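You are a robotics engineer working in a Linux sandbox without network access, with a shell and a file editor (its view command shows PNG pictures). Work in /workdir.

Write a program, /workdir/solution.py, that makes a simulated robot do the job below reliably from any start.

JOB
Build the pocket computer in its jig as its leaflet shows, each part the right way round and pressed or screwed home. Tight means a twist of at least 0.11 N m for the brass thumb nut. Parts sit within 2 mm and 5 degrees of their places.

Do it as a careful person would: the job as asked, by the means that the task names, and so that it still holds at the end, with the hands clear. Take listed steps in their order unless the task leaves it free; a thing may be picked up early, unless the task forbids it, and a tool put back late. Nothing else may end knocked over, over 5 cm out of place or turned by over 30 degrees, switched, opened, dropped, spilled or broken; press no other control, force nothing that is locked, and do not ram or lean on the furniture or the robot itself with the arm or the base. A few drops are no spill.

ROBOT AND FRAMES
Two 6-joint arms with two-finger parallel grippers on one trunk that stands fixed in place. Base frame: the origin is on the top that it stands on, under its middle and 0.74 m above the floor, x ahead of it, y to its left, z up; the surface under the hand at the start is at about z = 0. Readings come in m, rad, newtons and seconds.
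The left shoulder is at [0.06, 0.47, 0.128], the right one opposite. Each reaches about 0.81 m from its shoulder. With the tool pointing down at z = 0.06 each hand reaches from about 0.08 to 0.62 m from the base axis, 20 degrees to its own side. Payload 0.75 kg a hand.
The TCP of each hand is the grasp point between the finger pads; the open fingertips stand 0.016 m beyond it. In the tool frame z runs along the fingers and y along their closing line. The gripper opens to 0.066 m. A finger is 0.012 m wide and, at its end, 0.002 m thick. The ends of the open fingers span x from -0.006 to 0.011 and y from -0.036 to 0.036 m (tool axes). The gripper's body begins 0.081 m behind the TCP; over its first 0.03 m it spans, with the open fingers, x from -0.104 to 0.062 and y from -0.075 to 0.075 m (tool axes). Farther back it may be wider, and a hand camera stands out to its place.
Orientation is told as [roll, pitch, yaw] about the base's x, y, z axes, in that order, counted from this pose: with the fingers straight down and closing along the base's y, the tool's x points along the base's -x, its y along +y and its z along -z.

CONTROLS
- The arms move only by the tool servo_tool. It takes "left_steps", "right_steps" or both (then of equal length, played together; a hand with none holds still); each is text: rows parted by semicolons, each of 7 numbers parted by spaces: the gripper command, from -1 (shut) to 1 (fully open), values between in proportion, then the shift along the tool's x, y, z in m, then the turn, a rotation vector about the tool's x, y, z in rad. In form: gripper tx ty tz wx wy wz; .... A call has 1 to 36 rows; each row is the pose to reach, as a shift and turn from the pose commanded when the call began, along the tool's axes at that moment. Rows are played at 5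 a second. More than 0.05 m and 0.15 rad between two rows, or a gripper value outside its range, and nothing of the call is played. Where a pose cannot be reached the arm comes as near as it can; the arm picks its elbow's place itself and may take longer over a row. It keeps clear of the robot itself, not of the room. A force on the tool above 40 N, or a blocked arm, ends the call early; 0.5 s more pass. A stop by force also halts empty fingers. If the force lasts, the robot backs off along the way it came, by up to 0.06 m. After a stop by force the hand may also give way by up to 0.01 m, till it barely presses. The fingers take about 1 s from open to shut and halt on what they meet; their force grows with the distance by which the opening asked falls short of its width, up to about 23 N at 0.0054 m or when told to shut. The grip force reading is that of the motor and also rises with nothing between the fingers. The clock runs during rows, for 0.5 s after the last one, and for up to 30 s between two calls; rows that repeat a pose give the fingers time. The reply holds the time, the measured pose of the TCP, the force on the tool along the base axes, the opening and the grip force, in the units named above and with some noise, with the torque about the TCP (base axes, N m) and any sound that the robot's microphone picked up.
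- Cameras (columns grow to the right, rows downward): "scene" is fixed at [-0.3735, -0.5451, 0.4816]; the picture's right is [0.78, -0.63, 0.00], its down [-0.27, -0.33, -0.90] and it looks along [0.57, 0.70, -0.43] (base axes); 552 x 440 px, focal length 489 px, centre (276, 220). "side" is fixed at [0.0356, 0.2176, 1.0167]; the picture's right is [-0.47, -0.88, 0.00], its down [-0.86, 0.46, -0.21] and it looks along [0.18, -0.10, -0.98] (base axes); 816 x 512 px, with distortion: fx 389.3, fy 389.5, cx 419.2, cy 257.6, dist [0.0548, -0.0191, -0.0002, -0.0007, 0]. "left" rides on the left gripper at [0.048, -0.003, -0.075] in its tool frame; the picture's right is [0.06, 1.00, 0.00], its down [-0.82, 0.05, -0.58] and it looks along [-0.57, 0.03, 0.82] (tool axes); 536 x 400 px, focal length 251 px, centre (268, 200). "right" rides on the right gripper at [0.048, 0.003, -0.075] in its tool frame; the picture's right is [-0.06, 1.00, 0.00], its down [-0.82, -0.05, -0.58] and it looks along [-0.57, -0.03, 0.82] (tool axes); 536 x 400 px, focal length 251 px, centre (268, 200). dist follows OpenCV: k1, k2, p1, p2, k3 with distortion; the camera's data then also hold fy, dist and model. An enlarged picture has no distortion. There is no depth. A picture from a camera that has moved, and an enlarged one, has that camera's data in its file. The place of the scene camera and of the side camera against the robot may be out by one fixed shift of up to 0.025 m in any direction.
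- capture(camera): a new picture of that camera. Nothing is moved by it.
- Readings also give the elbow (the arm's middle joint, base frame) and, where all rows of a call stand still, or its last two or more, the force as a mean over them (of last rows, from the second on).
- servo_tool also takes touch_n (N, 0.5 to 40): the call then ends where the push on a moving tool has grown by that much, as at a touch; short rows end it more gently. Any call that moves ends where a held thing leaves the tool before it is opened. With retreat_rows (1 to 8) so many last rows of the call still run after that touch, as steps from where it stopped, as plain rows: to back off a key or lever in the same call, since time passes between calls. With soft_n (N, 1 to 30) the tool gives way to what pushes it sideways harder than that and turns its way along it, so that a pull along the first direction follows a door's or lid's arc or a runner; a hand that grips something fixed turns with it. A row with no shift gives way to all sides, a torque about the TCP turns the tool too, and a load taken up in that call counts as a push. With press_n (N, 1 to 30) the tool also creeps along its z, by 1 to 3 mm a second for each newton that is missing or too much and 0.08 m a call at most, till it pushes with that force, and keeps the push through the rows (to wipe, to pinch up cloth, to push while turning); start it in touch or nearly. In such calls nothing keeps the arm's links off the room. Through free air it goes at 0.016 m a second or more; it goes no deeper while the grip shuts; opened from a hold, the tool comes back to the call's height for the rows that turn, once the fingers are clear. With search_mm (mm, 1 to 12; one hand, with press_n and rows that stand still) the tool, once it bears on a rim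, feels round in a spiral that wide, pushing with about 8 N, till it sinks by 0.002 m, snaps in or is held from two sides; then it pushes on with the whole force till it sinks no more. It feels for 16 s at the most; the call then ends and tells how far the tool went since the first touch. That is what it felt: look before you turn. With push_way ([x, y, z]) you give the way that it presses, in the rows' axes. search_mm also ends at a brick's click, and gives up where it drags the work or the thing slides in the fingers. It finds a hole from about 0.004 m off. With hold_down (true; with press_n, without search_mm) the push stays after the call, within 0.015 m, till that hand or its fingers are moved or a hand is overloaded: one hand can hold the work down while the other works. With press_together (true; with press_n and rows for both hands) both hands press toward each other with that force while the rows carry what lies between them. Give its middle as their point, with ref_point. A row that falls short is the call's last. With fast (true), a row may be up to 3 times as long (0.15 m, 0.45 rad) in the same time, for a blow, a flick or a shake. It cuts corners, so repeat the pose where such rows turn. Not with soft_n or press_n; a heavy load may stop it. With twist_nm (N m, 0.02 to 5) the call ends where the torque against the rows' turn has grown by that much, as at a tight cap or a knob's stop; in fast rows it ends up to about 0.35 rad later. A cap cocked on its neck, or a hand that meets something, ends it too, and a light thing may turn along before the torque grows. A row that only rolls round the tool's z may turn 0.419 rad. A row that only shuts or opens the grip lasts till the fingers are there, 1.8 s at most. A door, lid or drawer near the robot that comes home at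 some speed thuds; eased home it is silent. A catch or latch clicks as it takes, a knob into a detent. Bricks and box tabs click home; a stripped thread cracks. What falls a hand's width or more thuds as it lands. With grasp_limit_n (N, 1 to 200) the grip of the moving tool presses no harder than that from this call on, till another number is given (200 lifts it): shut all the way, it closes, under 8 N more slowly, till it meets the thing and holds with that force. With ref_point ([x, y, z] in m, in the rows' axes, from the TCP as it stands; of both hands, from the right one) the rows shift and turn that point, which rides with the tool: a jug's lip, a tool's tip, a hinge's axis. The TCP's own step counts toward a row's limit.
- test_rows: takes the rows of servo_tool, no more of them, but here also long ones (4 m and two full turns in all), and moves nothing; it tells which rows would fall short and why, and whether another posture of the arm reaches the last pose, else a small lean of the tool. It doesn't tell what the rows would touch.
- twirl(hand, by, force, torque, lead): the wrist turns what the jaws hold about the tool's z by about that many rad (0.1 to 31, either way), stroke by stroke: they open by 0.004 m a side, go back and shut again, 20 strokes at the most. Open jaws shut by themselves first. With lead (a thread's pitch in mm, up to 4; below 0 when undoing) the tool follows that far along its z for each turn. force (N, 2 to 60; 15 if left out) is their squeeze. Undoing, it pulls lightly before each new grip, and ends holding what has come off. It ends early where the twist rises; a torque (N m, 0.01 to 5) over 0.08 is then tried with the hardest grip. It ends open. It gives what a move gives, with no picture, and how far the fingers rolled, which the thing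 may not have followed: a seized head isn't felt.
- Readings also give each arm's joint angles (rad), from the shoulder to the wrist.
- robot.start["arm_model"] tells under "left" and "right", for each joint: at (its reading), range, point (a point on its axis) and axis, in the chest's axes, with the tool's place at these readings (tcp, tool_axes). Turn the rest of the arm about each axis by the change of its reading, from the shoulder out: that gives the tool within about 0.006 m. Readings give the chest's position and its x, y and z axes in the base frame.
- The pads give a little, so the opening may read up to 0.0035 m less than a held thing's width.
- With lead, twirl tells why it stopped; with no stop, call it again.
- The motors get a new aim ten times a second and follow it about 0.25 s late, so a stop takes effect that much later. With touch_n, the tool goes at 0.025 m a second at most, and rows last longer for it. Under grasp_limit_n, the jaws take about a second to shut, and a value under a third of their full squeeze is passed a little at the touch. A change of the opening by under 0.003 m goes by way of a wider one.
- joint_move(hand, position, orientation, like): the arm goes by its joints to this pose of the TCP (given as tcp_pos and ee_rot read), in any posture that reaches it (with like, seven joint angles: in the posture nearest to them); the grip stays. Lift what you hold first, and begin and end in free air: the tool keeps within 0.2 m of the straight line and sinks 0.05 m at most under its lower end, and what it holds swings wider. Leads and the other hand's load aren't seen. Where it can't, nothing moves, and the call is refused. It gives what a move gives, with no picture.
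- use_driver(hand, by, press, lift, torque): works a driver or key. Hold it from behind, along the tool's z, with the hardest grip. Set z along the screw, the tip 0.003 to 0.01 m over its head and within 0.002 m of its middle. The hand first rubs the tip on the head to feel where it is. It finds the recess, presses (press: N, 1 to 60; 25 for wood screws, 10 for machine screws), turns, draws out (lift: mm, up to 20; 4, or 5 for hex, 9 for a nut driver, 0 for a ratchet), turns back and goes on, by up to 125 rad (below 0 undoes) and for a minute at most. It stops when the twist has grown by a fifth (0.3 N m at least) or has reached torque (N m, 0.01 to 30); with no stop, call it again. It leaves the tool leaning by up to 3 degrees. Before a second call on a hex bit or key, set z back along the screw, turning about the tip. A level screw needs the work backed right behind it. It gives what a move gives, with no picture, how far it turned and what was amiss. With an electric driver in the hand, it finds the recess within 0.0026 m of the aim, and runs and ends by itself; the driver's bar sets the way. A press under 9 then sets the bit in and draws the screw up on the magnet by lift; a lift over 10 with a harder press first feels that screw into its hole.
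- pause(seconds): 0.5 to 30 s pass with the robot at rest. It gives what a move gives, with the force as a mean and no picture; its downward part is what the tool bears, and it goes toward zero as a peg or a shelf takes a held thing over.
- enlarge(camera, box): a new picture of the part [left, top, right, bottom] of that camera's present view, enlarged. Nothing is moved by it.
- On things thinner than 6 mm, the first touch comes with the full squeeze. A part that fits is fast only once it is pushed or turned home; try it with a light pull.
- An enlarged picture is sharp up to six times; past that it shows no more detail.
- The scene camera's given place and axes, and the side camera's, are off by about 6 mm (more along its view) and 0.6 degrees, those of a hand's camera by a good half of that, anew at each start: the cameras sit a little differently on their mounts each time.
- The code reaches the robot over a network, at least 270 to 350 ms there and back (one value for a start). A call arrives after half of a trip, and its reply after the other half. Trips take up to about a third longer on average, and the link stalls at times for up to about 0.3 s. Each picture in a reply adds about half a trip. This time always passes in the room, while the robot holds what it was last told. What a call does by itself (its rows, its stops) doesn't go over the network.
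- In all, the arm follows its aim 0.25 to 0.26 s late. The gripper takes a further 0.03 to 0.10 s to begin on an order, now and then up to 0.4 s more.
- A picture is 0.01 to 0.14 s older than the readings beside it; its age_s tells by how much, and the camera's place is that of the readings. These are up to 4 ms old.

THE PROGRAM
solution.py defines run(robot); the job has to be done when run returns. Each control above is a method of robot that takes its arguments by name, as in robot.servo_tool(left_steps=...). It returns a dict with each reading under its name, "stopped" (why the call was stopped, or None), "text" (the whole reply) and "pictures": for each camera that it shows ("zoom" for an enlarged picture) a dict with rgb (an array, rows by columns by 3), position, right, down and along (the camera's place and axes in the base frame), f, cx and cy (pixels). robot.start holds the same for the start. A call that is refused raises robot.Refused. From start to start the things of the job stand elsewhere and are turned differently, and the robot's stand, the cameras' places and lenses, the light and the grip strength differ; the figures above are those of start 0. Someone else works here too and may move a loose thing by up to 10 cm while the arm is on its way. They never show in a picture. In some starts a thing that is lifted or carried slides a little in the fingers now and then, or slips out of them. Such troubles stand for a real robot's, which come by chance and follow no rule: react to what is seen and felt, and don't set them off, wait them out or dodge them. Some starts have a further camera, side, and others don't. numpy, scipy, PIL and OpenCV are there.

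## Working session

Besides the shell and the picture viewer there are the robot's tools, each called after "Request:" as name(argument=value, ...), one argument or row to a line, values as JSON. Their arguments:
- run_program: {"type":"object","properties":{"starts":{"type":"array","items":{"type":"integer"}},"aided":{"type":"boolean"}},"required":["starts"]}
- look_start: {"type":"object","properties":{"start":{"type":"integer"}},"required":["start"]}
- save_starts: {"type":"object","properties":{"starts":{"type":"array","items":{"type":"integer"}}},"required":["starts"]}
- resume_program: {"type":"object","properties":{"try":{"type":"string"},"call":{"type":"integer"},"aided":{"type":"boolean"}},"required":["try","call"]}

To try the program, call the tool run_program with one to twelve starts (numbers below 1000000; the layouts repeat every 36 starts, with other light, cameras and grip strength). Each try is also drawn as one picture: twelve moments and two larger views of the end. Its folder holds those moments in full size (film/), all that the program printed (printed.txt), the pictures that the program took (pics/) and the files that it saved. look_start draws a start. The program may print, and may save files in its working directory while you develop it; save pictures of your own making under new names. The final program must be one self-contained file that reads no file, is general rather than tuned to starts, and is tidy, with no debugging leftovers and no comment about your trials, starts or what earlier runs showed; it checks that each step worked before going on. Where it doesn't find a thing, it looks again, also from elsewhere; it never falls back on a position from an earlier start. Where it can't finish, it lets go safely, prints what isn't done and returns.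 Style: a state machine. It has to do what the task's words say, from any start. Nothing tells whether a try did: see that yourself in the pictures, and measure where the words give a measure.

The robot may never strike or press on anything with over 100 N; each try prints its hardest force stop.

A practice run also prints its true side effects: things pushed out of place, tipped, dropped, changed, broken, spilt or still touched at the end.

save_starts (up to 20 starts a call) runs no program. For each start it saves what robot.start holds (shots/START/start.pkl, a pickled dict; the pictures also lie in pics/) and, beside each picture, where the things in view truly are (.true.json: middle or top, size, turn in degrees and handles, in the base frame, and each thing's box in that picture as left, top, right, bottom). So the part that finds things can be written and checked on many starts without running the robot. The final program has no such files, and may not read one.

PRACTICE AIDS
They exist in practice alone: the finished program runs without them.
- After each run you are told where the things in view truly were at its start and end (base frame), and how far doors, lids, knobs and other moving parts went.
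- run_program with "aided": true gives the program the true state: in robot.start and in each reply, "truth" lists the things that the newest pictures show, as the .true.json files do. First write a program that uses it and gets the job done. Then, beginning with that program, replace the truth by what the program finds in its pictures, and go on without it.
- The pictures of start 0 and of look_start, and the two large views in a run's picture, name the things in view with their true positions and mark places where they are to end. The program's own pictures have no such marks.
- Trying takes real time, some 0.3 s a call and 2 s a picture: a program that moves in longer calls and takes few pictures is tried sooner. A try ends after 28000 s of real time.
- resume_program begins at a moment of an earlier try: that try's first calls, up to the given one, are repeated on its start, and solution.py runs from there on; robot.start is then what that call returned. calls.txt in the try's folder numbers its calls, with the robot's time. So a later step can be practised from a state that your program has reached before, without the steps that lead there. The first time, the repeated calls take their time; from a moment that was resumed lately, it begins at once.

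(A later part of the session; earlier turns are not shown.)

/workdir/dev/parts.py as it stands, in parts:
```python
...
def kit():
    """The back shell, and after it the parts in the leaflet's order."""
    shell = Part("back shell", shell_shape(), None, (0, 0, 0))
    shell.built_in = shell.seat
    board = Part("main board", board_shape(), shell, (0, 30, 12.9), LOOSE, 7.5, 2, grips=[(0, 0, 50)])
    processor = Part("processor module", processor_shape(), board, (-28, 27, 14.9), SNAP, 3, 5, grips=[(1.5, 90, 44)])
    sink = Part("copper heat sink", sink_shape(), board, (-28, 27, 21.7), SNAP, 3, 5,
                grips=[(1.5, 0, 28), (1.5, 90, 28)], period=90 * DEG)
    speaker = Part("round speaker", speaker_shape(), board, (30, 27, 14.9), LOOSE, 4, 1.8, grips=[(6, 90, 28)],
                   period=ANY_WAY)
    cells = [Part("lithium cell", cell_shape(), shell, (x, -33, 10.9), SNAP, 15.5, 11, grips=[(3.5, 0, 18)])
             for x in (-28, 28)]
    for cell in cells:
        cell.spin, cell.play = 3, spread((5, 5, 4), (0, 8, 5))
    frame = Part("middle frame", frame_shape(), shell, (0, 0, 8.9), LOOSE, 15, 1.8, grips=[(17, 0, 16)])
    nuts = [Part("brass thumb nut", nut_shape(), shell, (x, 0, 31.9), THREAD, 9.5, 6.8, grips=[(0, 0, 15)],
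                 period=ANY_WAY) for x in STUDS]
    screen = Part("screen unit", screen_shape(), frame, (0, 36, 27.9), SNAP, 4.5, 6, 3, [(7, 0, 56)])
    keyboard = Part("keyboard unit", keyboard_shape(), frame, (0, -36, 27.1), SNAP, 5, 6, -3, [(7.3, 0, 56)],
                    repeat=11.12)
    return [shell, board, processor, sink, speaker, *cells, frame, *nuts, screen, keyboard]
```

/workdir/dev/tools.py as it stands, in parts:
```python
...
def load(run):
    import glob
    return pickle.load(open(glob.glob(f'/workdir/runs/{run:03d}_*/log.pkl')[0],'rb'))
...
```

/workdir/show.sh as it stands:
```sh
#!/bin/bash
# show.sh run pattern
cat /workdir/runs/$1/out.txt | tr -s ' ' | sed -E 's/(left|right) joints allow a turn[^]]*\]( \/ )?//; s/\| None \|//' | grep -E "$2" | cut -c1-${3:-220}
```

```bash
cd /workdir; cat > dev/tr.py <<'E'
import pickle,sys
L=pickle.load(open(f'/workdir/runs/{sys.argv[1]}/log.pkl','rb')); a,b=int(sys.argv[2]),int(sys.argv[3]); names=sys.argv[4:]
last=None
for n in range(a,min(b,len(L))):
    c=L[n]; r=c[2]
    if 'heard' in r: print(n,'HEARD',r['heard'],c[0],{k:str(v)[:70] for k,v in c[1].items() if k!='tag'})
    T=r.get('truth')
    if T:
        s=[(t['name'][-5:],t['centre'],t['yaw'],t['tilt']) for t in T if any(k in t['name'] for k in names)]
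        if s and s!=last: print(n,*s); last=s
E
python dev/tr.py 014_start2 108 200 sink proc main; echo; python dev/tr.py 014_start13 120 320 sink proc main
```

```text
108 ('board', [0.275, -0.001, 0.018], -90.0, 0) ('odule', [0.272, 0.027, 0.022], -90.0, 1) (' sink', [0.064, -0.201, 0.005], -141.0, 0)
109 ('board', [0.275, -0.001, 0.018], -90.0, 0) ('odule', [0.272, 0.025, 0.021], -90.0, 0) (' sink', [0.064, -0.201, 0.005], -141.0, 0)
110 ('board', [0.275, -0.001, 0.018], -90.0, 0) ('odule', [0.272, 0.027, 0.02], -90.0, 0) (' sink', [0.064, -0.201, 0.005], -141.0, 0)
112 HEARD snap servo_tool {'right_steps': '-1.000000 0.000038 0.000011 0.000994 0.001348 -0.000327 -0.000244;-1.0'}
112 ('board', [0.275, -0.001, 0.018], -90.0, 0) ('odule', [0.272, 0.027, 0.019], -90.0, 0) (' sink', [0.064, -0.201, 0.005], -141.0, 0)
113 ('board', [0.275, -0.001, 0.018], -90.0, 0) ('odule', [0.271, 0.027, 0.019], -90.0, 0) (' sink', [0.064, -0.201, 0.005], -141.0, 0)
114 ('board', [0.275, -0.001, 0.018], -90.0, 0) ('odule', [0.272, 0.027, 0.019], -90.0, 0) (' sink', [0.064, -0.201, 0.005], -141.0, 0)
126 ('board', [0.275, -0.001, 0.018], -90.0, 0) ('odule', [0.272, 0.027, 0.019], -90.0, 0) (' sink', [0.063, -0.201, 0.005], -141.0, 0)
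128 ('board', [0.275, -0.001, 0.018], -90.0, 0) ('odule', [0.272, 0.027, 0.019], -90.0, 0) (' sink', [0.064, -0.199, 0.068], -141.0, 1)
129 ('board', [0.275, -0.001, 0.018], -90.0, 0) ('odule', [0.272, 0.027, 0.019], -90.0, 0) (' sink', [0.271, 0.028, 0.066], 90.0, 1)
130 ('board', [0.275, -0.001, 0.018], -90.0, 0) ('odule', [0.272, 0.027, 0.019], -90.0, 0) (' sink', [0.271, 0.029, 0.066], 90.0, 1)
131 ('board', [0.275, -0.001, 0.018], -90.0, 0) ('odule', [0.272, 0.027, 0.019], -90.0, 0) (' sink', [0.27, 0.026, 0.036], 90.0, 0)
132 ('board', [0.275, -0.001, 0.018], -90.0, 0) ('odule', [0.272, 0.027, 0.019], -90.0, 0) (' sink', [0.271, 0.027, 0.036], 90.0, 1)
133 ('board', [0.275, -0.001, 0.018], -90.0, 0) ('odule', [0.272, 0.027, 0.019], -90.0, 0) (' sink', [0.271, 0.027, 0.03], 90.0, 1)
135 ('board', [0.275, -0.001, 0.018], -90.0, 0) ('odule', [0.271, 0.027, 0.019], -90.0, 0) (' sink', [0.271, 0.027, 0.027], 90.0, 1)
136 HEARD snap servo_tool {'right_steps': '-1.000000 0.000016 -0.000214 0.003043 0.007395 -0.001257 0.006162;-1.0'}
136 ('board', [0.275, -0.001, 0.018], -90.0, 0) ('odule', [0.271, 0.027, 0.019], -90.0, 0) (' sink', [0.271, 0.027, 0.026], 90.0, 1)
138 HEARD pop servo_tool {'right_steps': '0.060606 0.000000 0.000000 0.000000 0.000000 0.000000 0.000000;0.06060'}
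138 ('board', [0.275, -0.001, 0.018], -90.0, 0) ('odule', [0.271, 0.027, 0.019], -90.0, 0) (' sink', [0.271, 0.027, 0.026], 90.0, 0)
157 ('board', [0.274, 0.0, 0.018], -90.0, 0) ('odule', [0.271, 0.028, 0.019], -90.0, 0) (' sink', [0.271, 0.028, 0.026], 90.0, 0)
159 ('board', [0.274, 0.0, 0.018], -90.0, 0) ('odule', [0.272, 0.026, 0.054], -90.0, 0) (' sink', [0.272, 0.026, 0.061], 90.0, 0)
160 ('board', [0.274, 0.0, 0.018], -90.0, 0) ('odule', [0.273, 0.028, 0.061], 180.0, 0) (' sink', [0.273, 0.028, 0.068], 0.0, 0)
162 ('board', [0.274, 0.0, 0.018], -90.0, 0) ('odule', [0.273, 0.028, 0.028], 180.0, 1) (' sink', [0.273, 0.028, 0.036], 0.0, 1)
164 ('board', [0.275, 0.0, 0.018], -90.0, 0) ('odule', [0.271, 0.029, 0.024], -180.0, 2) (' sink', [0.271, 0.029, 0.031], 0.0, 2)
166 ('board', [0.275, 0.0, 0.018], -90.0, 0) ('odule', [0.272, 0.026, 0.023], -180.0, 0) (' sink', [0.272, 0.026, 0.03], 0.0, 0)
168 ('board', [0.275, 0.0, 0.018], -90.0, 0) ('odule', [0.271, 0.027, 0.024], -180.0, 1) (' sink', [0.271, 0.027, 0.031], 0.0, 1)
170 ('board', [0.275, 0.0, 0.018], -90.0, 0) ('odule', [0.272, 0.028, 0.023], -180.0, 1) (' sink', [0.272, 0.028, 0.03], 0.0, 1)
171 ('board', [0.275, 0.0, 0.018], -90.0, 0) ('odule', [0.272, 0.027, 0.023], -180.0, 1) (' sink', [0.272, 0.027, 0.03], 0.0, 1)
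172 ('board', [0.275, 0.0, 0.018], -90.0, 0) ('odule', [0.272, 0.027, 0.022], -180.0, 2) (' sink', [0.272, 0.027, 0.029], 0.0, 1)
173 ('board', [0.275, 0.0, 0.018], -90.0, 0) ('odule', [0.273, 0.027, 0.022], -180.0, 2) (' sink', [0.272, 0.026, 0.029], 0.0, 1)
174 ('board', [0.275, 0.0, 0.018], -90.0, 0) ('odule', [0.272, 0.027, 0.022], -180.0, 2) (' sink', [0.272, 0.027, 0.029], 1.0, 1)
175 ('board', [0.275, 0.0, 0.018], -90.0, 0) ('odule', [0.272, 0.027, 0.022], -179.0, 2) (' sink', [0.272, 0.027, 0.029], 1.0, 1)
176 ('board', [0.275, 0.0, 0.017], -90.0, 0) ('odule', [0.272, 0.027, 0.022], -179.0, 3) (' sink', [0.272, 0.027, 0.029], 1.0, 3)
178 ('board', [0.275, -0.001, 0.017], -90.0, 0) ('odule', [0.272, 0.027, 0.022], -179.0, 3) (' sink', [0.272, 0.027, 0.029], 1.0, 3)
179 ('board', [0.275, -0.001, 0.017], -90.0, 0) ('odule', [0.272, 0.027, 0.021], -179.0, 3) (' sink', [0.272, 0.027, 0.029], 1.0, 3)
180 ('board', [0.275, -0.001, 0.017], -90.0, 0) ('odule', [0.272, 0.027, 0.021], -179.0, 3) (' sink', [0.272, 0.027, 0.028], 1.0, 3)
183 ('board', [0.275, 0.0, 0.017], -90.0, 0) ('odule', [0.271, 0.028, 0.022], -179.0, 3) (' sink', [0.271, 0.028, 0.029], 1.0, 3)
184 ('board', [0.275, 0.0, 0.018], -90.0, 0) ('odule', [0.271, 0.028, 0.022], -179.0, 3) (' sink', [0.271, 0.028, 0.029], 1.0, 3)
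185 ('board', [0.275, 0.0, 0.018], -90.0, 0) ('odule', [0.271, 0.03, 0.055], -179.0, 3) (' sink', [0.271, 0.03, 0.062], 1.0, 3)
186 ('board', [0.275, 0.0, 0.018], -90.0, 0) ('odule', [0.456, 0.277, 0.055], 151.0, 3) (' sink', [0.455, 0.277, 0.062], -29.0, 3)
188 ('board', [0.275, 0.0, 0.018], -90.0, 0) ('odule', [0.458, 0.277, 0.004], 151.0, 2) (' sink', [0.458, 0.277, 0.012], -29.0, 2)
189 ('board', [0.275, 0.0, 0.018], -90.0, 0) ('odule', [0.459, 0.277, 0.004], 151.0, 2) (' sink', [0.459, 0.277, 0.011], -29.0, 2)
190 ('board', [0.275, 0.0, 0.018], -90.0, 0) ('odule', [0.459, 0.277, 0.004], 151.0, 1) (' sink', [0.459, 0.277, 0.011], -29.0, 1)
191 ('board', [0.275, 0.0, 0.018], -90.0, 0) ('odule', [0.458, 0.277, 0.004], 151.0, 1) (' sink', [0.458, 0.277, 0.011], -29.0, 1)
193 ('board', [0.275, 0.0, 0.018], -90.0, 0) ('odule', [0.458, 0.276, 0.004], 151.0, 1) (' sink', [0.458, 0.277, 0.011], -29.0, 1)
194 ('board', [0.275, 0.0, 0.018], -90.0, 0) ('odule', [0.456, 0.278, 0.004], 151.0, 0) (' sink', [0.456, 0.278, 0.011], -29.0, 0)

120 ('board', [0.275, -0.001, 0.018], -90.0, 0) ('odule', [0.273, 0.027, 0.028], -90.0, 0) (' sink', [0.074, -0.283, 0.005], -37.0, 0)
121 ('board', [0.275, -0.001, 0.018], -90.0, 0) ('odule', [0.272, 0.027, 0.025], -90.0, 1) (' sink', [0.074, -0.283, 0.005], -37.0, 0)
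122 ('board', [0.275, -0.001, 0.018], -90.0, 0) ('odule', [0.272, 0.027, 0.025], -90.0, 0) (' sink', [0.074, -0.283, 0.005], -37.0, 0)
123 ('board', [0.275, -0.001, 0.018], -90.0, 0) ('odule', [0.27, 0.027, 0.021], -90.0, 2) (' sink', [0.074, -0.283, 0.005], -37.0, 0)
124 ('board', [0.274, -0.001, 0.018], -90.0, 0) ('odule', [0.271, 0.027, 0.019], -90.0, 2) (' sink', [0.074, -0.283, 0.005], -37.0, 0)
125 HEARD snap servo_tool {'right_steps': '-1.000000 0.001828 0.000774 0.002001 0.002057 -0.001718 -0.002347;-1.0'}
125 ('board', [0.275, 0.0, 0.018], -90.0, 0) ('odule', [0.272, 0.028, 0.019], -90.0, 1) (' sink', [0.074, -0.283, 0.005], -37.0, 0)
126 ('board', [0.274, 0.0, 0.018], -90.0, 1) ('odule', [0.271, 0.028, 0.019], -90.0, 1) (' sink', [0.074, -0.283, 0.005], -37.0, 0)
127 ('board', [0.274, 0.0, 0.018], -90.0, 0) ('odule', [0.271, 0.028, 0.019], -90.0, 0) (' sink', [0.074, -0.283, 0.005], -37.0, 0)
139 ('board', [0.274, 0.0, 0.018], -90.0, 0) ('odule', [0.271, 0.028, 0.019], -90.0, 0) (' sink', [0.073, -0.283, 0.005], -37.0, 0)
141 ('board', [0.274, 0.0, 0.018], -90.0, 0) ('odule', [0.271, 0.028, 0.019], -90.0, 0) (' sink', [0.073, -0.281, 0.067], -37.0, 0)
142 ('board', [0.274, 0.0, 0.018], -90.0, 0) ('odule', [0.271, 0.028, 0.019], -90.0, 0) (' sink', [0.269, 0.028, 0.07], -180.0, 1)
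144 ('board', [0.274, 0.0, 0.018], -90.0, 0) ('odule', [0.271, 0.028, 0.019], -90.0, 0) (' sink', [0.272, 0.029, 0.035], 180.0, 0)
145 ('board', [0.274, 0.0, 0.018], -90.0, 0) ('odule', [0.271, 0.028, 0.019], -90.0, 0) (' sink', [0.272, 0.028, 0.035], 180.0, 0)
146 ('board', [0.274, 0.0, 0.018], -90.0, 0) ('odule', [0.271, 0.028, 0.019], -90.0, 0) (' sink', [0.272, 0.029, 0.033], -180.0, 1)
148 ('board', [0.274, 0.0, 0.018], -90.0, 0) ('odule', [0.271, 0.028, 0.019], -90.0, 0) (' sink', [0.271, 0.027, 0.032], -180.0, 1)
150 ('board', [0.274, 0.0, 0.018], -90.0, 0) ('odule', [0.271, 0.028, 0.019], -90.0, 0) (' sink', [0.271, 0.028, 0.033], -180.0, 1)
151 ('board', [0.274, 0.0, 0.018], -90.0, 0) ('odule', [0.271, 0.028, 0.019], -90.0, 0) (' sink', [0.271, 0.027, 0.033], -180.0, 1)
152 ('board', [0.274, 0.0, 0.018], -90.0, 0) ('odule', [0.271, 0.028, 0.019], -90.0, 0) (' sink', [0.271, 0.027, 0.033], -180.0, 0)
154 ('board', [0.274, 0.0, 0.018], -90.0, 0) ('odule', [0.271, 0.028, 0.019], -90.0, 0) (' sink', [0.271, 0.026, 0.03], -180.0, 1)
155 ('board', [0.274, -0.001, 0.018], -90.0, 0) ('odule', [0.271, 0.027, 0.019], -90.0, 0) (' sink', [0.271, 0.027, 0.029], -180.0, 1)
156 ('board', [0.274, -0.001, 0.018], -90.0, 0) ('odule', [0.271, 0.027, 0.019], -90.0, 0) (' sink', [0.271, 0.027, 0.028], -180.0, 1)
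157 ('board', [0.274, -0.001, 0.018], -90.0, 0) ('odule', [0.271, 0.027, 0.019], -90.0, 0) (' sink', [0.271, 0.026, 0.027], -180.0, 1)
158 ('board', [0.274, -0.001, 0.018], -90.0, 0) ('odule', [0.271, 0.027, 0.019], -90.0, 0) (' sink', [0.271, 0.027, 0.027], -180.0, 1)
159 HEARD snap, pop servo_tool {'right_steps': '-1.000000 -0.002120 -0.000935 0.004471 0.005105 -0.012194 -0.000218;-1'}
159 ('board', [0.274, -0.001, 0.018], -90.0, 0) ('odule', [0.271, 0.027, 0.019], -90.0, 0) (' sink', [0.271, 0.027, 0.026], -180.0, 1)
160 ('board', [0.274, -0.001, 0.018], -90.0, 0) ('odule', [0.271, 0.027, 0.018], -90.0, 0) (' sink', [0.271, 0.027, 0.026], -180.0, 0)
163 ('board', [0.274, -0.001, 0.018], -90.0, 0) ('odule', [0.271, 0.027, 0.018], -90.0, 0) (' sink', [0.271, 0.027, 0.026], -180.0, 1)
165 ('board', [0.274, -0.001, 0.017], -90.0, 0) ('odule', [0.271, 0.027, 0.018], -90.0, 0) (' sink', [0.271, 0.027, 0.025], -180.0, 0)
171 ('board', [0.274, -0.001, 0.017], -90.0, 0) ('odule', [0.271, 0.026, 0.018], -90.0, 0) (' sink', [0.271, 0.026, 0.025], -180.0, 0)
172 ('board', [0.274, -0.001, 0.018], -90.0, 0) ('odule', [0.271, 0.027, 0.019], -90.0, 0) (' sink', [0.271, 0.027, 0.026], -180.0, 0)
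173 ('board', [0.274, -0.001, 0.018], -90.0, 0) ('odule', [0.27, 0.025, 0.057], -90.0, 0) (' sink', [0.27, 0.025, 0.064], -180.0, 0)
174 ('board', [0.274, -0.001, 0.018], -90.0, 0) ('odule', [0.295, -0.268, 0.061], -60.0, 0) (' sink', [0.295, -0.268, 0.068], -150.0, 0)
176 ('board', [0.274, -0.001, 0.018], -90.0, 0) ('odule', [0.294, -0.268, 0.004], -60.0, 0) (' sink', [0.294, -0.268, 0.012], -150.0, 0)
177 ('board', [0.274, -0.001, 0.018], -90.0, 0) ('odule', [0.294, -0.268, 0.004], -60.0, 0) (' sink', [0.294, -0.268, 0.011], -150.0, 0)
178 ('board', [0.274, -0.001, 0.018], -90.0, 0) ('odule', [0.295, -0.268, 0.004], -60.0, 0) (' sink', [0.295, -0.268, 0.011], -150.0, 0)
196 ('board', [0.274, -0.001, 0.018], -90.0, 0) ('odule', [0.295, -0.267, 0.058], -60.0, 0) (' sink', [0.295, -0.267, 0.065], -150.0, 0)
197 ('board', [0.274, -0.001, 0.018], -90.0, 0) ('odule', [0.271, 0.026, 0.061], -179.0, 0) (' sink', [0.271, 0.026, 0.068], 90.0, 0)
199 ('board', [0.274, -0.001, 0.018], -90.0, 0) ('odule', [0.271, 0.025, 0.029], -179.0, 1) (' sink', [0.271, 0.026, 0.036], 91.0, 1)
200 ('board', [0.274, -0.001, 0.018], -90.0, 0) ('odule', [0.271, 0.026, 0.029], -179.0, 1) (' sink', [0.271, 0.026, 0.036], 91.0, 1)
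201 ('board', [0.274, -0.001, 0.018], -90.0, 0) ('odule', [0.271, 0.027, 0.026], -180.0, 0) (' sink', [0.271, 0.027, 0.033], 90.0, 0)
202 ('board', [0.274, -0.001, 0.018], -90.0, 0) ('odule', [0.271, 0.028, 0.026], -180.0, 0) (' sink', [0.271, 0.028, 0.033], 90.0, 0)
203 ('board', [0.274, -0.001, 0.018], -90.0, 0) ('odule', [0.27, 0.027, 0.023], -179.0, 0) (' sink', [0.27, 0.027, 0.03], 91.0, 0)
204 ('board', [0.274, -0.001, 0.018], -90.0, 0) ('odule', [0.27, 0.026, 0.023], -179.0, 1) (' sink', [0.27, 0.026, 0.03], 90.0, 1)
205 ('board', [0.274, -0.001, 0.018], -90.0, 0) ('odule', [0.271, 0.026, 0.023], -180.0, 1) (' sink', [0.271, 0.027, 0.03], 90.0, 1)
207 ('board', [0.274, -0.001, 0.018], -90.0, 0) ('odule', [0.271, 0.027, 0.023], -180.0, 1) (' sink', [0.271, 0.027, 0.03], 90.0, 1)
208 ('board', [0.274, -0.001, 0.018], -90.0, 0) ('odule', [0.271, 0.027, 0.022], -180.0, 1) (' sink', [0.271, 0.027, 0.03], 90.0, 1)
209 ('board', [0.274, -0.001, 0.017], -90.0, 0) ('odule', [0.271, 0.027, 0.022], -179.0, 2) (' sink', [0.271, 0.027, 0.029], 90.0, 2)
210 ('board', [0.274, -0.001, 0.017], -90.0, 0) ('odule', [0.271, 0.027, 0.022], -179.0, 3) (' sink', [0.271, 0.027, 0.029], 91.0, 2)
211 ('board', [0.274, -0.001, 0.017], -90.0, 0) ('odule', [0.271, 0.027, 0.021], -180.0, 3) (' sink', [0.271, 0.027, 0.029], 90.0, 3)
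212 ('board', [0.274, -0.001, 0.017], -90.0, 0) ('odule', [0.271, 0.027, 0.021], -180.0, 3) (' sink', [0.271, 0.027, 0.028], 90.0, 3)
213 ('board', [0.274, -0.001, 0.017], -90.0, 0) ('odule', [0.271, 0.027, 0.021], -179.0, 3) (' sink', [0.27, 0.027, 0.028], 90.0, 3)
216 ('board', [0.274, -0.001, 0.017], -90.0, 0) ('odule', [0.27, 0.026, 0.022], -180.0, 3) (' sink', [0.27, 0.026, 0.029], 90.0, 3)
217 ('board', [0.274, -0.001, 0.018], -90.0, 0) ('odule', [0.27, 0.026, 0.022], -180.0, 3) (' sink', [0.27, 0.026, 0.029], 90.0, 3)
218 ('board', [0.275, -0.001, 0.018], -90.0, 0) ('odule', [0.27, 0.026, 0.058], -180.0, 3) (' sink', [0.27, 0.026, 0.065], 90.0, 3)
219 ('board', [0.275, -0.001, 0.018], -90.0, 0) ('odule', [0.536, -0.364, 0.055], 30.0, 3) (' sink', [0.537, -0.364, 0.063], -60.0, 3)
220 ('board', [0.275, -0.001, 0.018], -90.0, 0) ('odule', [0.536, -0.364, 0.055], 30.0, 3) (' sink', [0.537, -0.364, 0.062], -60.0, 3)
221 ('board', [0.275, -0.001, 0.018], -90.0, 0) ('odule', [0.536, -0.363, 0.005], 31.0, 3) (' sink', [0.537, -0.363, 0.013], -60.0, 3)
222 ('board', [0.275, -0.001, 0.018], -90.0, 0) ('odule', [0.536, -0.363, 0.005], 30.0, 3) (' sink', [0.536, -0.363, 0.012], -60.0, 3)
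223 ('board', [0.275, -0.001, 0.018], -90.0, 0) ('odule', [0.535, -0.363, 0.005], 31.0, 3) (' sink', [0.536, -0.363, 0.012], -60.0, 3)
224 ('board', [0.275, -0.001, 0.018], -90.0, 0) ('odule', [0.535, -0.363, 0.004], 30.0, 3) (' sink', [0.535, -0.363, 0.012], -60.0, 3)
225 ('board', [0.275, -0.001, 0.018], -90.0, 0) ('odule', [0.537, -0.363, 0.005], 30.0, 3) (' sink', [0.537, -0.363, 0.012], -60.0, 3)
226 ('board', [0.275, -0.001, 0.018], -90.0, 0) ('odule', [0.538, -0.362, 0.004], 30.0, 0) (' sink', [0.538, -0.362, 0.011], -60.0, 0)
241 ('board', [0.275, -0.001, 0.018], -90.0, 0) ('odule', [0.537, -0.363, 0.004], 30.0, 0) (' sink', [0.537, -0.363, 0.011], -60.0, 0)
243 ('board', [0.275, -0.001, 0.018], -90.0, 0) ('odule', [0.536, -0.364, 0.055], 30.0, 1) (' sink', [0.536, -0.364, 0.062], -60.0, 1)
244 ('board', [0.275, -0.001, 0.018], -90.0, 0) ('odule', [0.272, 0.029, 0.059], -90.0, 1) (' sink', [0.272, 0.029, 0.066], -180.0, 1)
245 ('board', [0.275, -0.001, 0.018], -90.0, 0) ('odule', [0.272, 0.029, 0.059], -90.0, 2) (' sink', [0.272, 0.029, 0.066], -180.0, 2)
246 ('board', [0.275, -0.001, 0.018], -90.0, 0) ('odule', [0.271, 0.028, 0.03], -90.0, 2) (' sink', [0.271, 0.028, 0.037], -180.0, 2)
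248 ('board', [0.275, -0.001, 0.018], -90.0, 0) ('odule', [0.27, 0.026, 0.026], -90.0, 1) (' sink', [0.27, 0.026, 0.033], -180.0, 1)
250 ('board', [0.275, -0.001, 0.018], -90.0, 0) ('odule', [0.271, 0.027, 0.026], -90.0, 1) (' sink', [0.271, 0.027, 0.033], -180.0, 1)
252 ('board', [0.275, -0.001, 0.018], -90.0, 0) ('odule', [0.27, 0.026, 0.023], -90.0, 1) (' sink', [0.27, 0.026, 0.03], -180.0, 1)
253 ('board', [0.274, -0.001, 0.018], -90.0, 0) ('odule', [0.271, 0.026, 0.021], -90.0, 1) (' sink', [0.271, 0.026, 0.028], -180.0, 1)
254 ('board', [0.274, -0.001, 0.018], -90.0, 0) ('odule', [0.271, 0.027, 0.02], -90.0, 1) (' sink', [0.271, 0.027, 0.027], -180.0, 1)
256 ('board', [0.274, -0.001, 0.018], -90.0, 0) ('odule', [0.271, 0.027, 0.018], -90.0, 1) (' sink', [0.271, 0.027, 0.026], -180.0, 1)
257 ('board', [0.274, -0.001, 0.018], -90.0, 0) ('odule', [0.271, 0.027, 0.018], -90.0, 0) (' sink', [0.271, 0.027, 0.026], -180.0, 0)
258 ('board', [0.274, -0.001, 0.018], -90.0, 0) ('odule', [0.271, 0.027, 0.018], -89.0, 0) (' sink', [0.271, 0.027, 0.026], -180.0, 0)
260 ('board', [0.275, -0.001, 0.018], -90.0, 0) ('odule', [0.271, 0.027, 0.018], -89.0, 0) (' sink', [0.271, 0.027, 0.025], -180.0, 0)
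261 ('board', [0.275, -0.001, 0.018], -90.0, 0) ('odule', [0.271, 0.027, 0.018], -89.0, 0) (' sink', [0.271, 0.027, 0.025], -179.0, 0)
262 ('board', [0.275, -0.001, 0.017], -90.0, 0) ('odule', [0.271, 0.027, 0.018], -90.0, 0) (' sink', [0.271, 0.027, 0.025], -180.0, 0)
264 ('board', [0.275, -0.001, 0.017], -90.0, 0) ('odule', [0.271, 0.027, 0.018], -89.0, 0) (' sink', [0.271, 0.027, 0.025], -179.0, 0)
265 ('board', [0.274, -0.001, 0.017], -90.0, 0) ('odule', [0.271, 0.027, 0.018], -89.0, 0) (' sink', [0.271, 0.027, 0.025], -179.0, 0)
267 ('board', [0.274, -0.001, 0.017], -89.0, 0) ('odule', [0.271, 0.027, 0.018], -89.0, 0) (' sink', [0.271, 0.027, 0.025], -179.0, 0)
268 ('board', [0.274, -0.001, 0.017], -89.0, 0) ('odule', [0.271, 0.026, 0.018], -89.0, 0) (' sink', [0.271, 0.026, 0.025], -179.0, 0)
269 ('board', [0.274, -0.001, 0.018], -89.0, 0) ('odule', [0.271, 0.027, 0.018], -89.0, 0) (' sink', [0.271, 0.027, 0.026], -179.0, 0)
270 HEARD pop servo_tool {'right_steps': '-1.000000 0.002574 0.004389 -0.048212 -0.009308 0.024334 0.002635;-1.0'}
270 ('board', [0.275, -0.001, 0.018], -90.0, 0) ('odule', [0.271, 0.024, 0.021], -89.0, 10) (' sink', [0.271, 0.026, 0.064], -179.0, 1)
271 ('board', [0.275, -0.001, 0.018], -90.0, 0) ('odule', [0.271, 0.024, 0.021], -89.0, 10) (' sink', [0.533, -0.363, 0.062], 30.0, 0)
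273 ('board', [0.275, -0.001, 0.018], -90.0, 0) ('odule', [0.271, 0.024, 0.021], -89.0, 10) (' sink', [0.534, -0.363, 0.013], 30.0, 0)
274 ('board', [0.275, -0.001, 0.018], -90.0, 0) ('odule', [0.271, 0.024, 0.021], -89.0, 10) (' sink', [0.535, -0.363, 0.011], 30.0, 1)
275 ('board', [0.275, -0.001, 0.018], -90.0, 0) ('odule', [0.271, 0.024, 0.021], -89.0, 10) (' sink', [0.533, -0.364, 0.007], 30.0, 1)
276 ('board', [0.275, -0.001, 0.018], -90.0, 0) ('odule', [0.271, 0.024, 0.021], -89.0, 10) (' sink', [0.533, -0.364, 0.005], 30.0, 0)
277 ('board', [0.275, -0.001, 0.018], -90.0, 0) ('odule', [0.271, 0.024, 0.021], -89.0, 10) (' sink', [0.534, -0.364, 0.005], 30.0, 0)
278 ('board', [0.275, -0.001, 0.018], -90.0, 0) ('odule', [0.271, 0.024, 0.021], -89.0, 10) (' sink', [0.535, -0.364, 0.005], 30.0, 0)
279 ('board', [0.275, -0.001, 0.018], -90.0, 0) ('odule', [0.271, 0.024, 0.021], -89.0, 10) (' sink', [0.536, -0.363, 0.005], 30.0, 0)
299 ('board', [0.275, -0.001, 0.018], -90.0, 0) ('odule', [0.271, 0.024, 0.021], -89.0, 10) (' sink', [0.535, -0.362, 0.005], 30.0, 0)
301 ('board', [0.275, -0.001, 0.018], -90.0, 0) ('odule', [0.271, 0.024, 0.021], -89.0, 10) (' sink', [0.535, -0.362, 0.062], 30.0, 0)
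302 ('board', [0.275, -0.001, 0.018], -90.0, 0) ('odule', [0.271, 0.024, 0.021], -89.0, 10) (' sink', [0.272, 0.026, 0.064], -90.0, 2)
304 ('board', [0.275, -0.001, 0.018], -90.0, 0) ('odule', [0.271, 0.024, 0.021], -89.0, 10) (' sink', [0.272, 0.027, 0.036], -90.0, 2)
306 ('board', [0.275, -0.001, 0.018], -90.0, 0) ('odule', [0.271, 0.024, 0.021], -89.0, 10) (' sink', [0.271, 0.028, 0.033], -90.0, 2)
307 ('board', [0.275, -0.001, 0.018], -90.0, 0) ('odule', [0.271, 0.024, 0.021], -89.0, 10) (' sink', [0.272, 0.028, 0.033], -90.0, 2)
308 ('board', [0.275, -0.001, 0.018], -90.0, 0) ('odule', [0.271, 0.025, 0.021], -92.0, 3) (' sink', [0.27, 0.025, 0.031], -90.0, 1)
309 ('board', [0.275, -0.001, 0.018], -90.0, 0) ('odule', [0.272, 0.025, 0.021], -90.0, 3) (' sink', [0.272, 0.025, 0.029], -90.0, 1)
310 HEARD snap servo_tool {'right_steps': '-1.000000 -0.000385 -0.000492 0.001766 0.002724 -0.002959 0.000363;-1.'}
310 ('board', [0.275, -0.001, 0.018], -90.0, 0) ('odule', [0.271, 0.027, 0.02], -89.0, 1) (' sink', [0.271, 0.026, 0.027], -90.0, 1)
311 ('board', [0.274, -0.001, 0.018], -90.0, 0) ('odule', [0.271, 0.027, 0.02], -89.0, 1) (' sink', [0.271, 0.026, 0.027], -90.0, 1)
312 ('board', [0.275, -0.001, 0.018], -90.0, 0) ('odule', [0.271, 0.027, 0.02], -90.0, 0) (' sink', [0.271, 0.027, 0.027], -90.0, 0)
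```

```bash
cd /workdir; for r in 012_start13 012_start2; do echo == $r; ./show.sh $r 'CHECKPOINT|heard|press|pull|again|relax|open' 175 | grep -B3 -A3 heard | grep -v CHECKPOINT | cut -c1-150| head -90; done
```

```text
== 012_start13
#99 open [-1.63 1.27 -0.06 0.35 0.01 -0. ] F [ 1.91 3.35 -0.78] M [-0.06 0.1 0.05] w 55.20   
#123 lower [ 0.54 -0.24 0.05 -0.28 -0.32 0.19] F [-4.41 -9.96 4.13] M [-0.07 -0.03 0.13] w 42.80  heard: snap 
#126 press 8 [ 0.41 -0.45 -0.34 0.11 -0.61 0.06] F [-4.47 -8.89 8.07] M [ 0.13 -0.01 -0.05] w 42.80   
#127 press 13 [ 0.35 -0.4 -0.45 0.23 -0.73 0.06] F [-3.69 -6.97 15.58] M [ 0.16 0.07 -0.06] w 42.80   
--
#167 press 8 [-0.84 0.15 -3.13 -0.23 -0.31 0.32] F [3.51 8.21 9.83] M [-0.08 0.14 -0.01] w 27.30  heard: snap, pop 
#168 press 13 [-0.7 0.04 -3.23 -0.23 -0.42 0.43] F [-0.47 -1.95 12.76] M [0.06 0.14 0.08] w 27.30   
#169 press 19 [-0.7 -0.15 -3.32 -0.23 -0.42 0.43] F [-1.15 -4.68 17.04] M [0.14 0.07 0.02] w 27.30   
#170 press 26 [-0.64 -0.26 -3.43 -0.23 -0.3 0.43] F [ 0.64 0.65 23.92] M [ 0.13 0.03 -0.03] w 27.30   
--
#241 press 8 [ 1.66 1.56 6.03 3.74 -1.06 0.19] F [-1.53 -7.21 8.11] M [0.01 0.07 0.04] w 16.70   
#242 press 13 [ 1.77 1.55 0.96 3.74 -1.22 0.31] F [ 0.09 1.46 11.1 ] M [-0.22 0.16 -0.01] w 16.70  heard: snap 
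#243 press 19 [ 1.57 1.6 0.65 3.86 -1.22 0.36] F [ 0.63 3.01 22.24] M [-0.38 0.17 0. ] w 16.70   
#244 press 26 [ 1.47 1.38 -0.76 4.04 -1.21 0.46] F [-2.17 -3.69 25.34] M [-0.03 0.09 -0.06] w 16.70   
#246 relax [ 1.08 1.26 -0.06 1.46 -1.16 0.92] F [-0.28 -1.7 1.01] M [-0.13 -0.03 0.05] w 16.70   
--
#292 press 8 [ 0.21 -0.05 5.01 1.96 0.31 -0.74] F [-3.07 1.46 6.64] M [-0.05 0.05 0.14] w 16.70   
#293 press 13 [ 0.14 -0.59 1.19 3.33 1. -1.59] F [-3.75 3.7 11.78] M [0. 0.15 0. ] w 16.70  heard: snap 
#294 press 19 [ 0.06 -0.15 0.67 4.98 1.33 -2.64] F [-2.76 -0.29 20.93] M [0.24 0.16 0.16] w 16.70   
#295 press 26 [ 0.05 -0.16 -0.95 6.99 1.85 -3.66] F [-5.93 8.2 25.9 ] M [ 0.01 -0.05 0.19] w 17.00   
#297 relax [ 0.5 -0.76 -0.5 7.21 1.8 -3.71] F [-4. 9.88 -2.24] M [-0.09 -0.09 0.05] w 17.00   
== 012_start2
#102 open [-0.93 -0.8 0.23 0.12 -0.26 0.36] F [-0.01 -0.5 -0.52] M [ 0.11 -0.01 0.07] w 55.40   
#125 lower [ 0.02 -0.14 -0.09 -0.01 -0.6 0.1 ] F [-1.71 -3.49 4.68] M [-0.26 -0.01 0.01] w 42.90  heard: snap 
#128 press 8 [ 0.1 -0.22 -0.17 0.89 -0.46 0.06] F [ 2.24 6.51 14.24] M [-0.76 0.21 -0.05] w 42.90   
#129 press 13 [ 0.1 -0.22 -0.17 0.89 -0.46 0.06] F [-1.24 -1.67 16.53] M [-0.63 0.23 -0.09] w 42.90   
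#130 press 19 [ 0.13 -0.23 -0.16 0.89 -0.57 0.06] F [-0.91 -0.79 20.02] M [-0.43 0.28 -0.11] w 42.90   
#131 press 26 [ 0.17 -0.13 -0.32 1.18 -0.63 0.05] F [ 2.69 8.68 28.22] M [-0.7 0.44 -0.08] w 42.90   
#133 relax [-0.11 -0.75 0.2 1.73 -0.7 0.13] F [ 4.8 10.43 2.75] M [-0.24 0.01 -0.01] w 42.90  heard: pop 
#134 pull [-0.53 -0.22 1.27 1.84 -0.64 0.14] F [ 0.19 -0.2 -3.96] M [ 0.1 -0.01 0. ] w 42.90  heard: snap 
#136 again [-0.2 -0.47 0.22 1.83 -0.78 0.08] F [-2.28 -4.58 3.49] M [-0.13 0.01 -0.03] w 42.90   
#137 again [-0.2 -0.46 0.02 1.83 -0.78 0.08] F [-1.4 -2.9 6.64] M [-0.46 0.08 -0.1 ] w 42.90   
#139 open [-2.11 -0.4 0.33 1.7 -0.44 0.09] F [2.45 6.57 0.24] M [-0.02 -0.05 -0.04] w 48.90   
#161 lower [ 0.66 0.86 -2.36 0.08 0.34 -0.07] F [-1.05 -4.09 4.35] M [-0.22 0.11 0.11] w 27.30  heard: snap 
#164 press 8 [ 0.31 0.73 -2.58 -0.1 0.04 -0.28] F [ 0.8 2.57 10.55] M [-0.04 0.03 0.04] w 27.30   
#165 press 13 [ 0.32 0.77 -2.6 0.01 0.04 -0.28] F [-1.96 -4.08 13.94] M [0.1 0.04 0.02] w 27.30   
--
#211 open [ 0.62 0.15 0.51 1.5 -0.03 0.27] F [-0.56 -1.8 -0.79] M [0.05 0.06 0.08] w 33.50   
#246 lower [-1.11 1.04 0.93 -0.43 0.44 0.29] F [-1.68 7.4 6.29] M [ 0.01 0.07 -0.08] w 17.00  heard: snap 
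#248 press 8 [-1.18 0.48 0.22 -5.92 0.47 0.31] F [-0.92 5.9 9.05] M [-0.11 0.1 -0.05] w 17.00   
#249 press 13 [-1.16 0.47 -0.16 -6.26 0.47 0.31] F [-1.24 3.24 14.11] M [-0.13 -0.06 0.05] w 17.00   
--
#292 press 8 [-2.85 1.37 3.64 8.22 1.68 -1.13] F [-2.64 2.43 8.2 ] M [ 0.15 0.21 -0.02] w 17.00  heard: snap 
#293 press 13 [-2.75 1.4 2.17 9.39 1.88 -1.74] F [-0.62 -3.97 16.49] M [0.26 0.26 0.17] w 17.00   
#294 press 19 [-2.44 1.3 0.29 11.01 2.03 -2.56] F [-1.15 -4.32 21.52] M [0.22 0.31 0.12] w 17.00   
#295 press 26 [-2.71 1.95 -0.89 13.05 2.36 -3.44] F [-4.42 4.2 27.37] M [0.08 0.15 0.27] w 17.00   
```

```bash
cd /workdir; ./show.sh 014_start13 '^#(5[0-9][0-9]|6[0-4][0-9]) ' 120 | grep -v -E 'STATE|jig|base|straddle' | sed -E 's/ l0.00 v0.00 f0.0//; s/brass thumb nut/nut/' | cut -c1-110 | head -110
```

```text
#503 follow nut [0.74 s0.65 n34 l0.86 v1.00 f1.0] [ 0.5 -0.32 -1.53 -0. 0. -0. ] o235
#505 follow nut [0.72 s0.85 n48 l0.60 v1.00 f1.0] [ 1.79 -0.24 -2.46 0.04 -0.82 0. ] o236
#507 push 4 [-0.98 0.23 -3.8 -0.13 0.21 -0.11] F[-1. -3. 13.] Mz 0.14 w25.7 
#508 push 7 [-0.87 0.24 -3.82 -0.07 0.33 -0.11] F[-0. -3. 15.] Mz 0.22 w25.7 
#509 felt 3.95 -0.11 
#510 follow nut [0.55 s0.60 n55 l0.51 v1.00 f1.0] [-1.81 0.07 -0.08 0. 0.02 0. ] o237
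#510 take miss [-3.19 0.06 -0.56 0.04 0.17 -0.11] 
#512 push 4 [ 0.65 -1.66 -0.21 0.78 0.6 0.47] F[ 1. -2. 3.] Mz 0.0 w25.4 
#513 push 4 [ 0.64 -1.17 -0.1 0.66 0.54 0.53] F[-2. -4. 15.] Mz -0.04 w24.5 
#514 push 7 [ 0.65 -1.16 -0.1 0.66 0.6 0.41] F[-3. -8. 20.] Mz -0.07 w24.2 
#515 felt 0.22 0.01 
#516 follow nut [0.49 s0.53 n55 l0.45 v1.00 f1.0] [-0.26 0.29 -0.03 0.01 0.03 -0. ] o238
#516 take miss [ 0.09 -1.29 -0.39 0.79 0.51 0.37] 
#517 closed 13.60 
#518 gripped nut [0.38 s0.55 n51 l0.26 v1.00 f1.0] [-0.08 -1.51 -0.05 0.04 0.05 -0. ] o239
#521 held nut [0.37 s0.48 n52 l0.28 v0.99 f1.0] [0.18 s0.11 n45 l0.30 v0.95 f1.0] [ 0.06 -0.03 0.81 0.02 0.0
#521 misfit [ 1.47 -2.08 29.89 -0.14 -0.32 -0.1 ] 
#521 truth [('humb nut', [0.241, 0.062, 0.067], 85.0, 1), ('humb nut', [0.305, -0.126, 0.006], 33.0, 0)] 
#523 held nut [0.36 s0.61 n49 l0.21 v0.99 f1.0] [0.21 s0.17 n48 l0.25 v0.95 f1.0] [ 0.06 -0.04 0.58 0.02 0.0
#523 misfit [ 3.34 -2.25 11.75 -0.08 -0.57 -0.13] 
#523 truth [('humb nut', [0.241, 0.06, 0.049], 85.0, 1), ('humb nut', [0.305, -0.126, 0.006], 33.0, 0)] 
#525 held nut [0.39 s0.65 n49 l0.23 v0.99 f1.0] [0.20 s0.15 n47 l0.27 v0.95 f1.0] [ 0. -0.07 0.21 0.03 0.01 
#525 misfit [ 0.54 -1.42 10.01 0.18 0.33 -0.18] 
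#525 truth [('humb nut', [0.242, 0.063, 0.047], 85.0, 1), ('humb nut', [0.305, -0.126, 0.006], 33.0, 0)] 
#527 held nut [0.39 s0.68 n50 l0.23 v0.99 f1.0] [0.23 s0.20 n46 l0.27 v0.95 f1.0] [ 0.03 -0.05 0.51 0.02 0.0
#527 misfit [ 1.54 -0.17 15.6 0.39 -0.25 -0.04] 
#527 truth [('humb nut', [0.243, 0.062, 0.053], 85.0, 0), ('humb nut', [0.305, -0.126, 0.006], 33.0, 0)] 
#529 held nut [0.39 s0.65 n49 l0.23 v0.99 f1.0] [0.21 s0.16 n49 l0.27 v0.95 f1.0] [ 0.02 -0.08 0.43 0.03 0.0
#529 misfit [-0.7 0.21 10.19 0.47 0.08 -0.04] 
#529 truth [('humb nut', [0.243, 0.064, 0.047], 85.0, 1), ('humb nut', [0.305, -0.126, 0.006], 33.0, 0)] 
#531 held nut [0.39 s0.68 n50 l0.22 v0.99 f1.0] [0.20 s0.15 n47 l0.26 v0.95 f1.0] [ 0.05 -0.05 0.59 0.02 0.0
#531 misfit [ 0.97 -1. 11.55 0.21 -0.17 -0.06] 
#531 truth [('humb nut', [0.242, 0.062, 0.049], 85.0, 1), ('humb nut', [0.305, -0.126, 0.006], 33.0, 0)] 
#532 push 4 [ 1.51 -0.32 -9.27 -0.41 0.3 0.05] F[1. 3. 6.] Mz 0.0 w13.6 
#533 push 4 [ 1.4 -0.32 -9.28 -0.41 0.19 0.04] F[-3. -9. 4.] Mz -0.05 w13.6 
#534 push 7 [ 1.4 -0.32 -9.18 -0.41 0.19 0.04] F[ 0. 3. 10.] Mz -0.02 w13.6 
#535 held nut [0.40 s0.69 n49 l0.23 v0.99 f1.0] [0.20 s0.14 n49 l0.27 v0.95 f1.0] [ 0.04 -0.06 0.58 0.02 0.0
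#535 MOVED [ 1.08 -1.58 -1.44 0.03 -0.42 0. ] 
#535 misfit [ 0.99 -1.9 8.01 0.43 -0.39 -0.04] 
#535 truth [('humb nut', [0.243, 0.063, 0.046], 85.0, 1), ('humb nut', [0.305, -0.126, 0.006], 33.0, 0)] 
#535 PECK failed [0. 0.] 
#538 held nut [0.44 s0.79 n47 l0.25 v0.99 f1.0] [0.42 s0.73 n51 l0.25 v0.99 f1.0] [-0. -0. -0.1 0.01 -0.06 0
#538 misfit [ 1.16 -1.34 14.2 0. -0.18 0.01] 
#538 truth [('humb nut', [0.244, 0.063, 0.053], 85.0, 1), ('humb nut', [0.305, -0.126, 0.006], 33.0, 0)] 
#540 held nut [0.44 s0.82 n49 l0.24 v0.99 f1.0] [0.42 s0.75 n51 l0.24 v0.99 f1.0] [ 0.01 -0.01 -0.08 0.02 -0
#540 misfit [ 1.4 -0.81 12.22 0.09 -0.47 0.02] 
#540 truth [('humb nut', [0.244, 0.063, 0.051], 85.0, 1), ('humb nut', [0.305, -0.126, 0.006], 33.0, 0)] 
#542 held nut [0.46 s0.82 n49 l0.26 v0.99 f1.0] [0.45 s0.79 n52 l0.26 v0.99 f1.0] [ 0.02 -0.03 -0.09 0.03 -0
#542 misfit [-0.31 -0.1 12.04 0.22 -0.01 -0.02] 
#542 truth [('humb nut', [0.245, 0.065, 0.051], 85.0, 1), ('humb nut', [0.305, -0.126, 0.006], 33.0, 0)] 
#543 push 4 [ 0.43 -0.27 -8.37 -0.26 -0.15 0.11] F[-0. 1. 2.] Mz -0.03 w13.6 
#544 push 4 [ 0.71 -0.26 -7.18 -0.19 -0.2 -0.12] F[-1. -1. 5.] Mz -0.12 w13.6 
#545 push 4 [-0.88 -0.1 -3.48 -0.33 -0.83 0.12] F[-2. -8. 2.] Mz 0.11 w13.6 
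#546 push 4 [-0.76 -0.02 -3.37 -0.03 -0.6 0.05] F[-0. 0. 9.] Mz -0.08 w13.6 
#547 push 7 [-0.66 -0.02 -3.36 -0.03 -0.49 0.17] F[ 2. 5. 13.] Mz 0.0 w13.6 
#548 held nut [0.41 s0.80 n49 l0.22 v0.99 f1.0] [0.38 s0.67 n52 l0.21 v0.99 f1.0] [-0. -0.06 0.02 0.05 -0.08
#548 misfit [ 1.89 -0.04 3.87 0.02 -0.57 -0.11] 
#548 truth [('humb nut', [0.245, 0.063, 0.042], 84.0, 0), ('humb nut', [0.305, -0.126, 0.006], 33.0, 0)] 
#553 roll 0 -1 F[ 1. 3. -0.] Mz 0.1 w14.3 
#554 roll 0 1 F[3. 9. 1.] Mz 0.1 w14.3 
#555 roll 0 2.70 F[-0. -3. 0.] Mz 0.12 w14.3 
#556 truth [('humb nut', [0.244, 0.062, 0.042], 138.0, 0), ('humb nut', [0.305, -0.126, 0.006], 33.0, 0)] 
#564 roll 1 -1 F[-1. -6. 0.] Mz 0.1 w13.3 
#565 roll 1 1 F[-2. -6. 0.] Mz 0.09 w13.3 
#566 roll 1 2.70 F[-1. -4. 1.] Mz 0.12 w13.3 
#567 truth [('humb nut', [0.245, 0.062, 0.041], -149.0, 0), ('humb nut', [0.305, -0.126, 0.006], 33.0, 0)] 
#575 roll 2 -1 F[-0. -1. -0.] Mz 0.17 w13.9 
#576 roll 2 1 F[-0. -0. -0.] Mz 0.12 w13.9 
#577 roll 2 2.70 F[-3. -8. -0.] Mz 0.12 w13.9 
#578 truth [('humb nut', [0.245, 0.061, 0.041], -98.0, 0), ('humb nut', [0.305, -0.126, 0.006], 33.0, 0)] 
#585 roll 3 -1 F[ 0. -2. -0.] Mz 0.11 w14.3 
#586 roll 3 1 F[ 4. 12. 3.] Mz 0.12 w14.3 
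#587 roll 3 2.70 F[-1. -5. -0.] Mz 0.15 w13.9 
#588 truth [('humb nut', [0.245, 0.062, 0.041], -47.0, 1), ('humb nut', [0.305, -0.126, 0.006], 33.0, 0)] 
#595 roll 4 -1 F[-0. -3. -0.] Mz 0.17 w13.6 
#596 roll 4 1 F[ -3. -10. -0.] Mz 0.13 w13.6 
#597 roll 4 2.70 F[ 0. -0. 0.] Mz 0.1 w13.6 
#598 truth [('humb nut', [0.245, 0.062, 0.041], 32.0, 1), ('humb nut', [0.305, -0.126, 0.006], 33.0, 0)] 
#604 roll 5 -1 F[-2. -7. 0.] Mz 0.13 w13.6 
#605 roll 5 1 F[-3. -8. 0.] Mz 0.15 w13.3 
#606 roll 5 2.70 F[-2. -7. -0.] Mz 0.17 w13.3 
#607 truth [('humb nut', [0.245, 0.062, 0.039], 76.0, 0), ('humb nut', [0.305, -0.126, 0.006], 33.0, 0)] 
#612 roll 6 -1 F[ 2. 6. -0.] Mz 0.11 w13.9 
#613 roll 6 1 F[3. 8. 1.] Mz 0.12 w13.9 
#614 roll 6 2.70 F[ -3. -11. -0.] Mz 0.11 w13.9 
#615 truth [('humb nut', [0.245, 0.061, 0.039], 127.0, 0), ('humb nut', [0.305, -0.126, 0.006], 33.0, 0)] 
#625 roll 7 -1 F[1. 1. 2.] Mz 0.19 w13.6 
#626 SETBACK stopped in row 5 (right hand): the held thing left the tool; the commanded pose is now the measur
#635 discover nut [0.97 s1.00 n14 l0.95 v0.85 f1.0] [240.46 63.91 27.88] o262
#635 plan left 0 1.52 False [240.46 63.91 27.88] [238.26 63.42 31.9 ] 
#645 roll 0 -1 F[-1. -0. -0.] Mz 0.18 w14.3 
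#646 roll 0 1 F[ 0. -2. 0.] Mz 0.13 w13.6 
#647 SETBACK stopped in row 7 (left hand): the held thing left the tool; the commanded pose is now the measure
```

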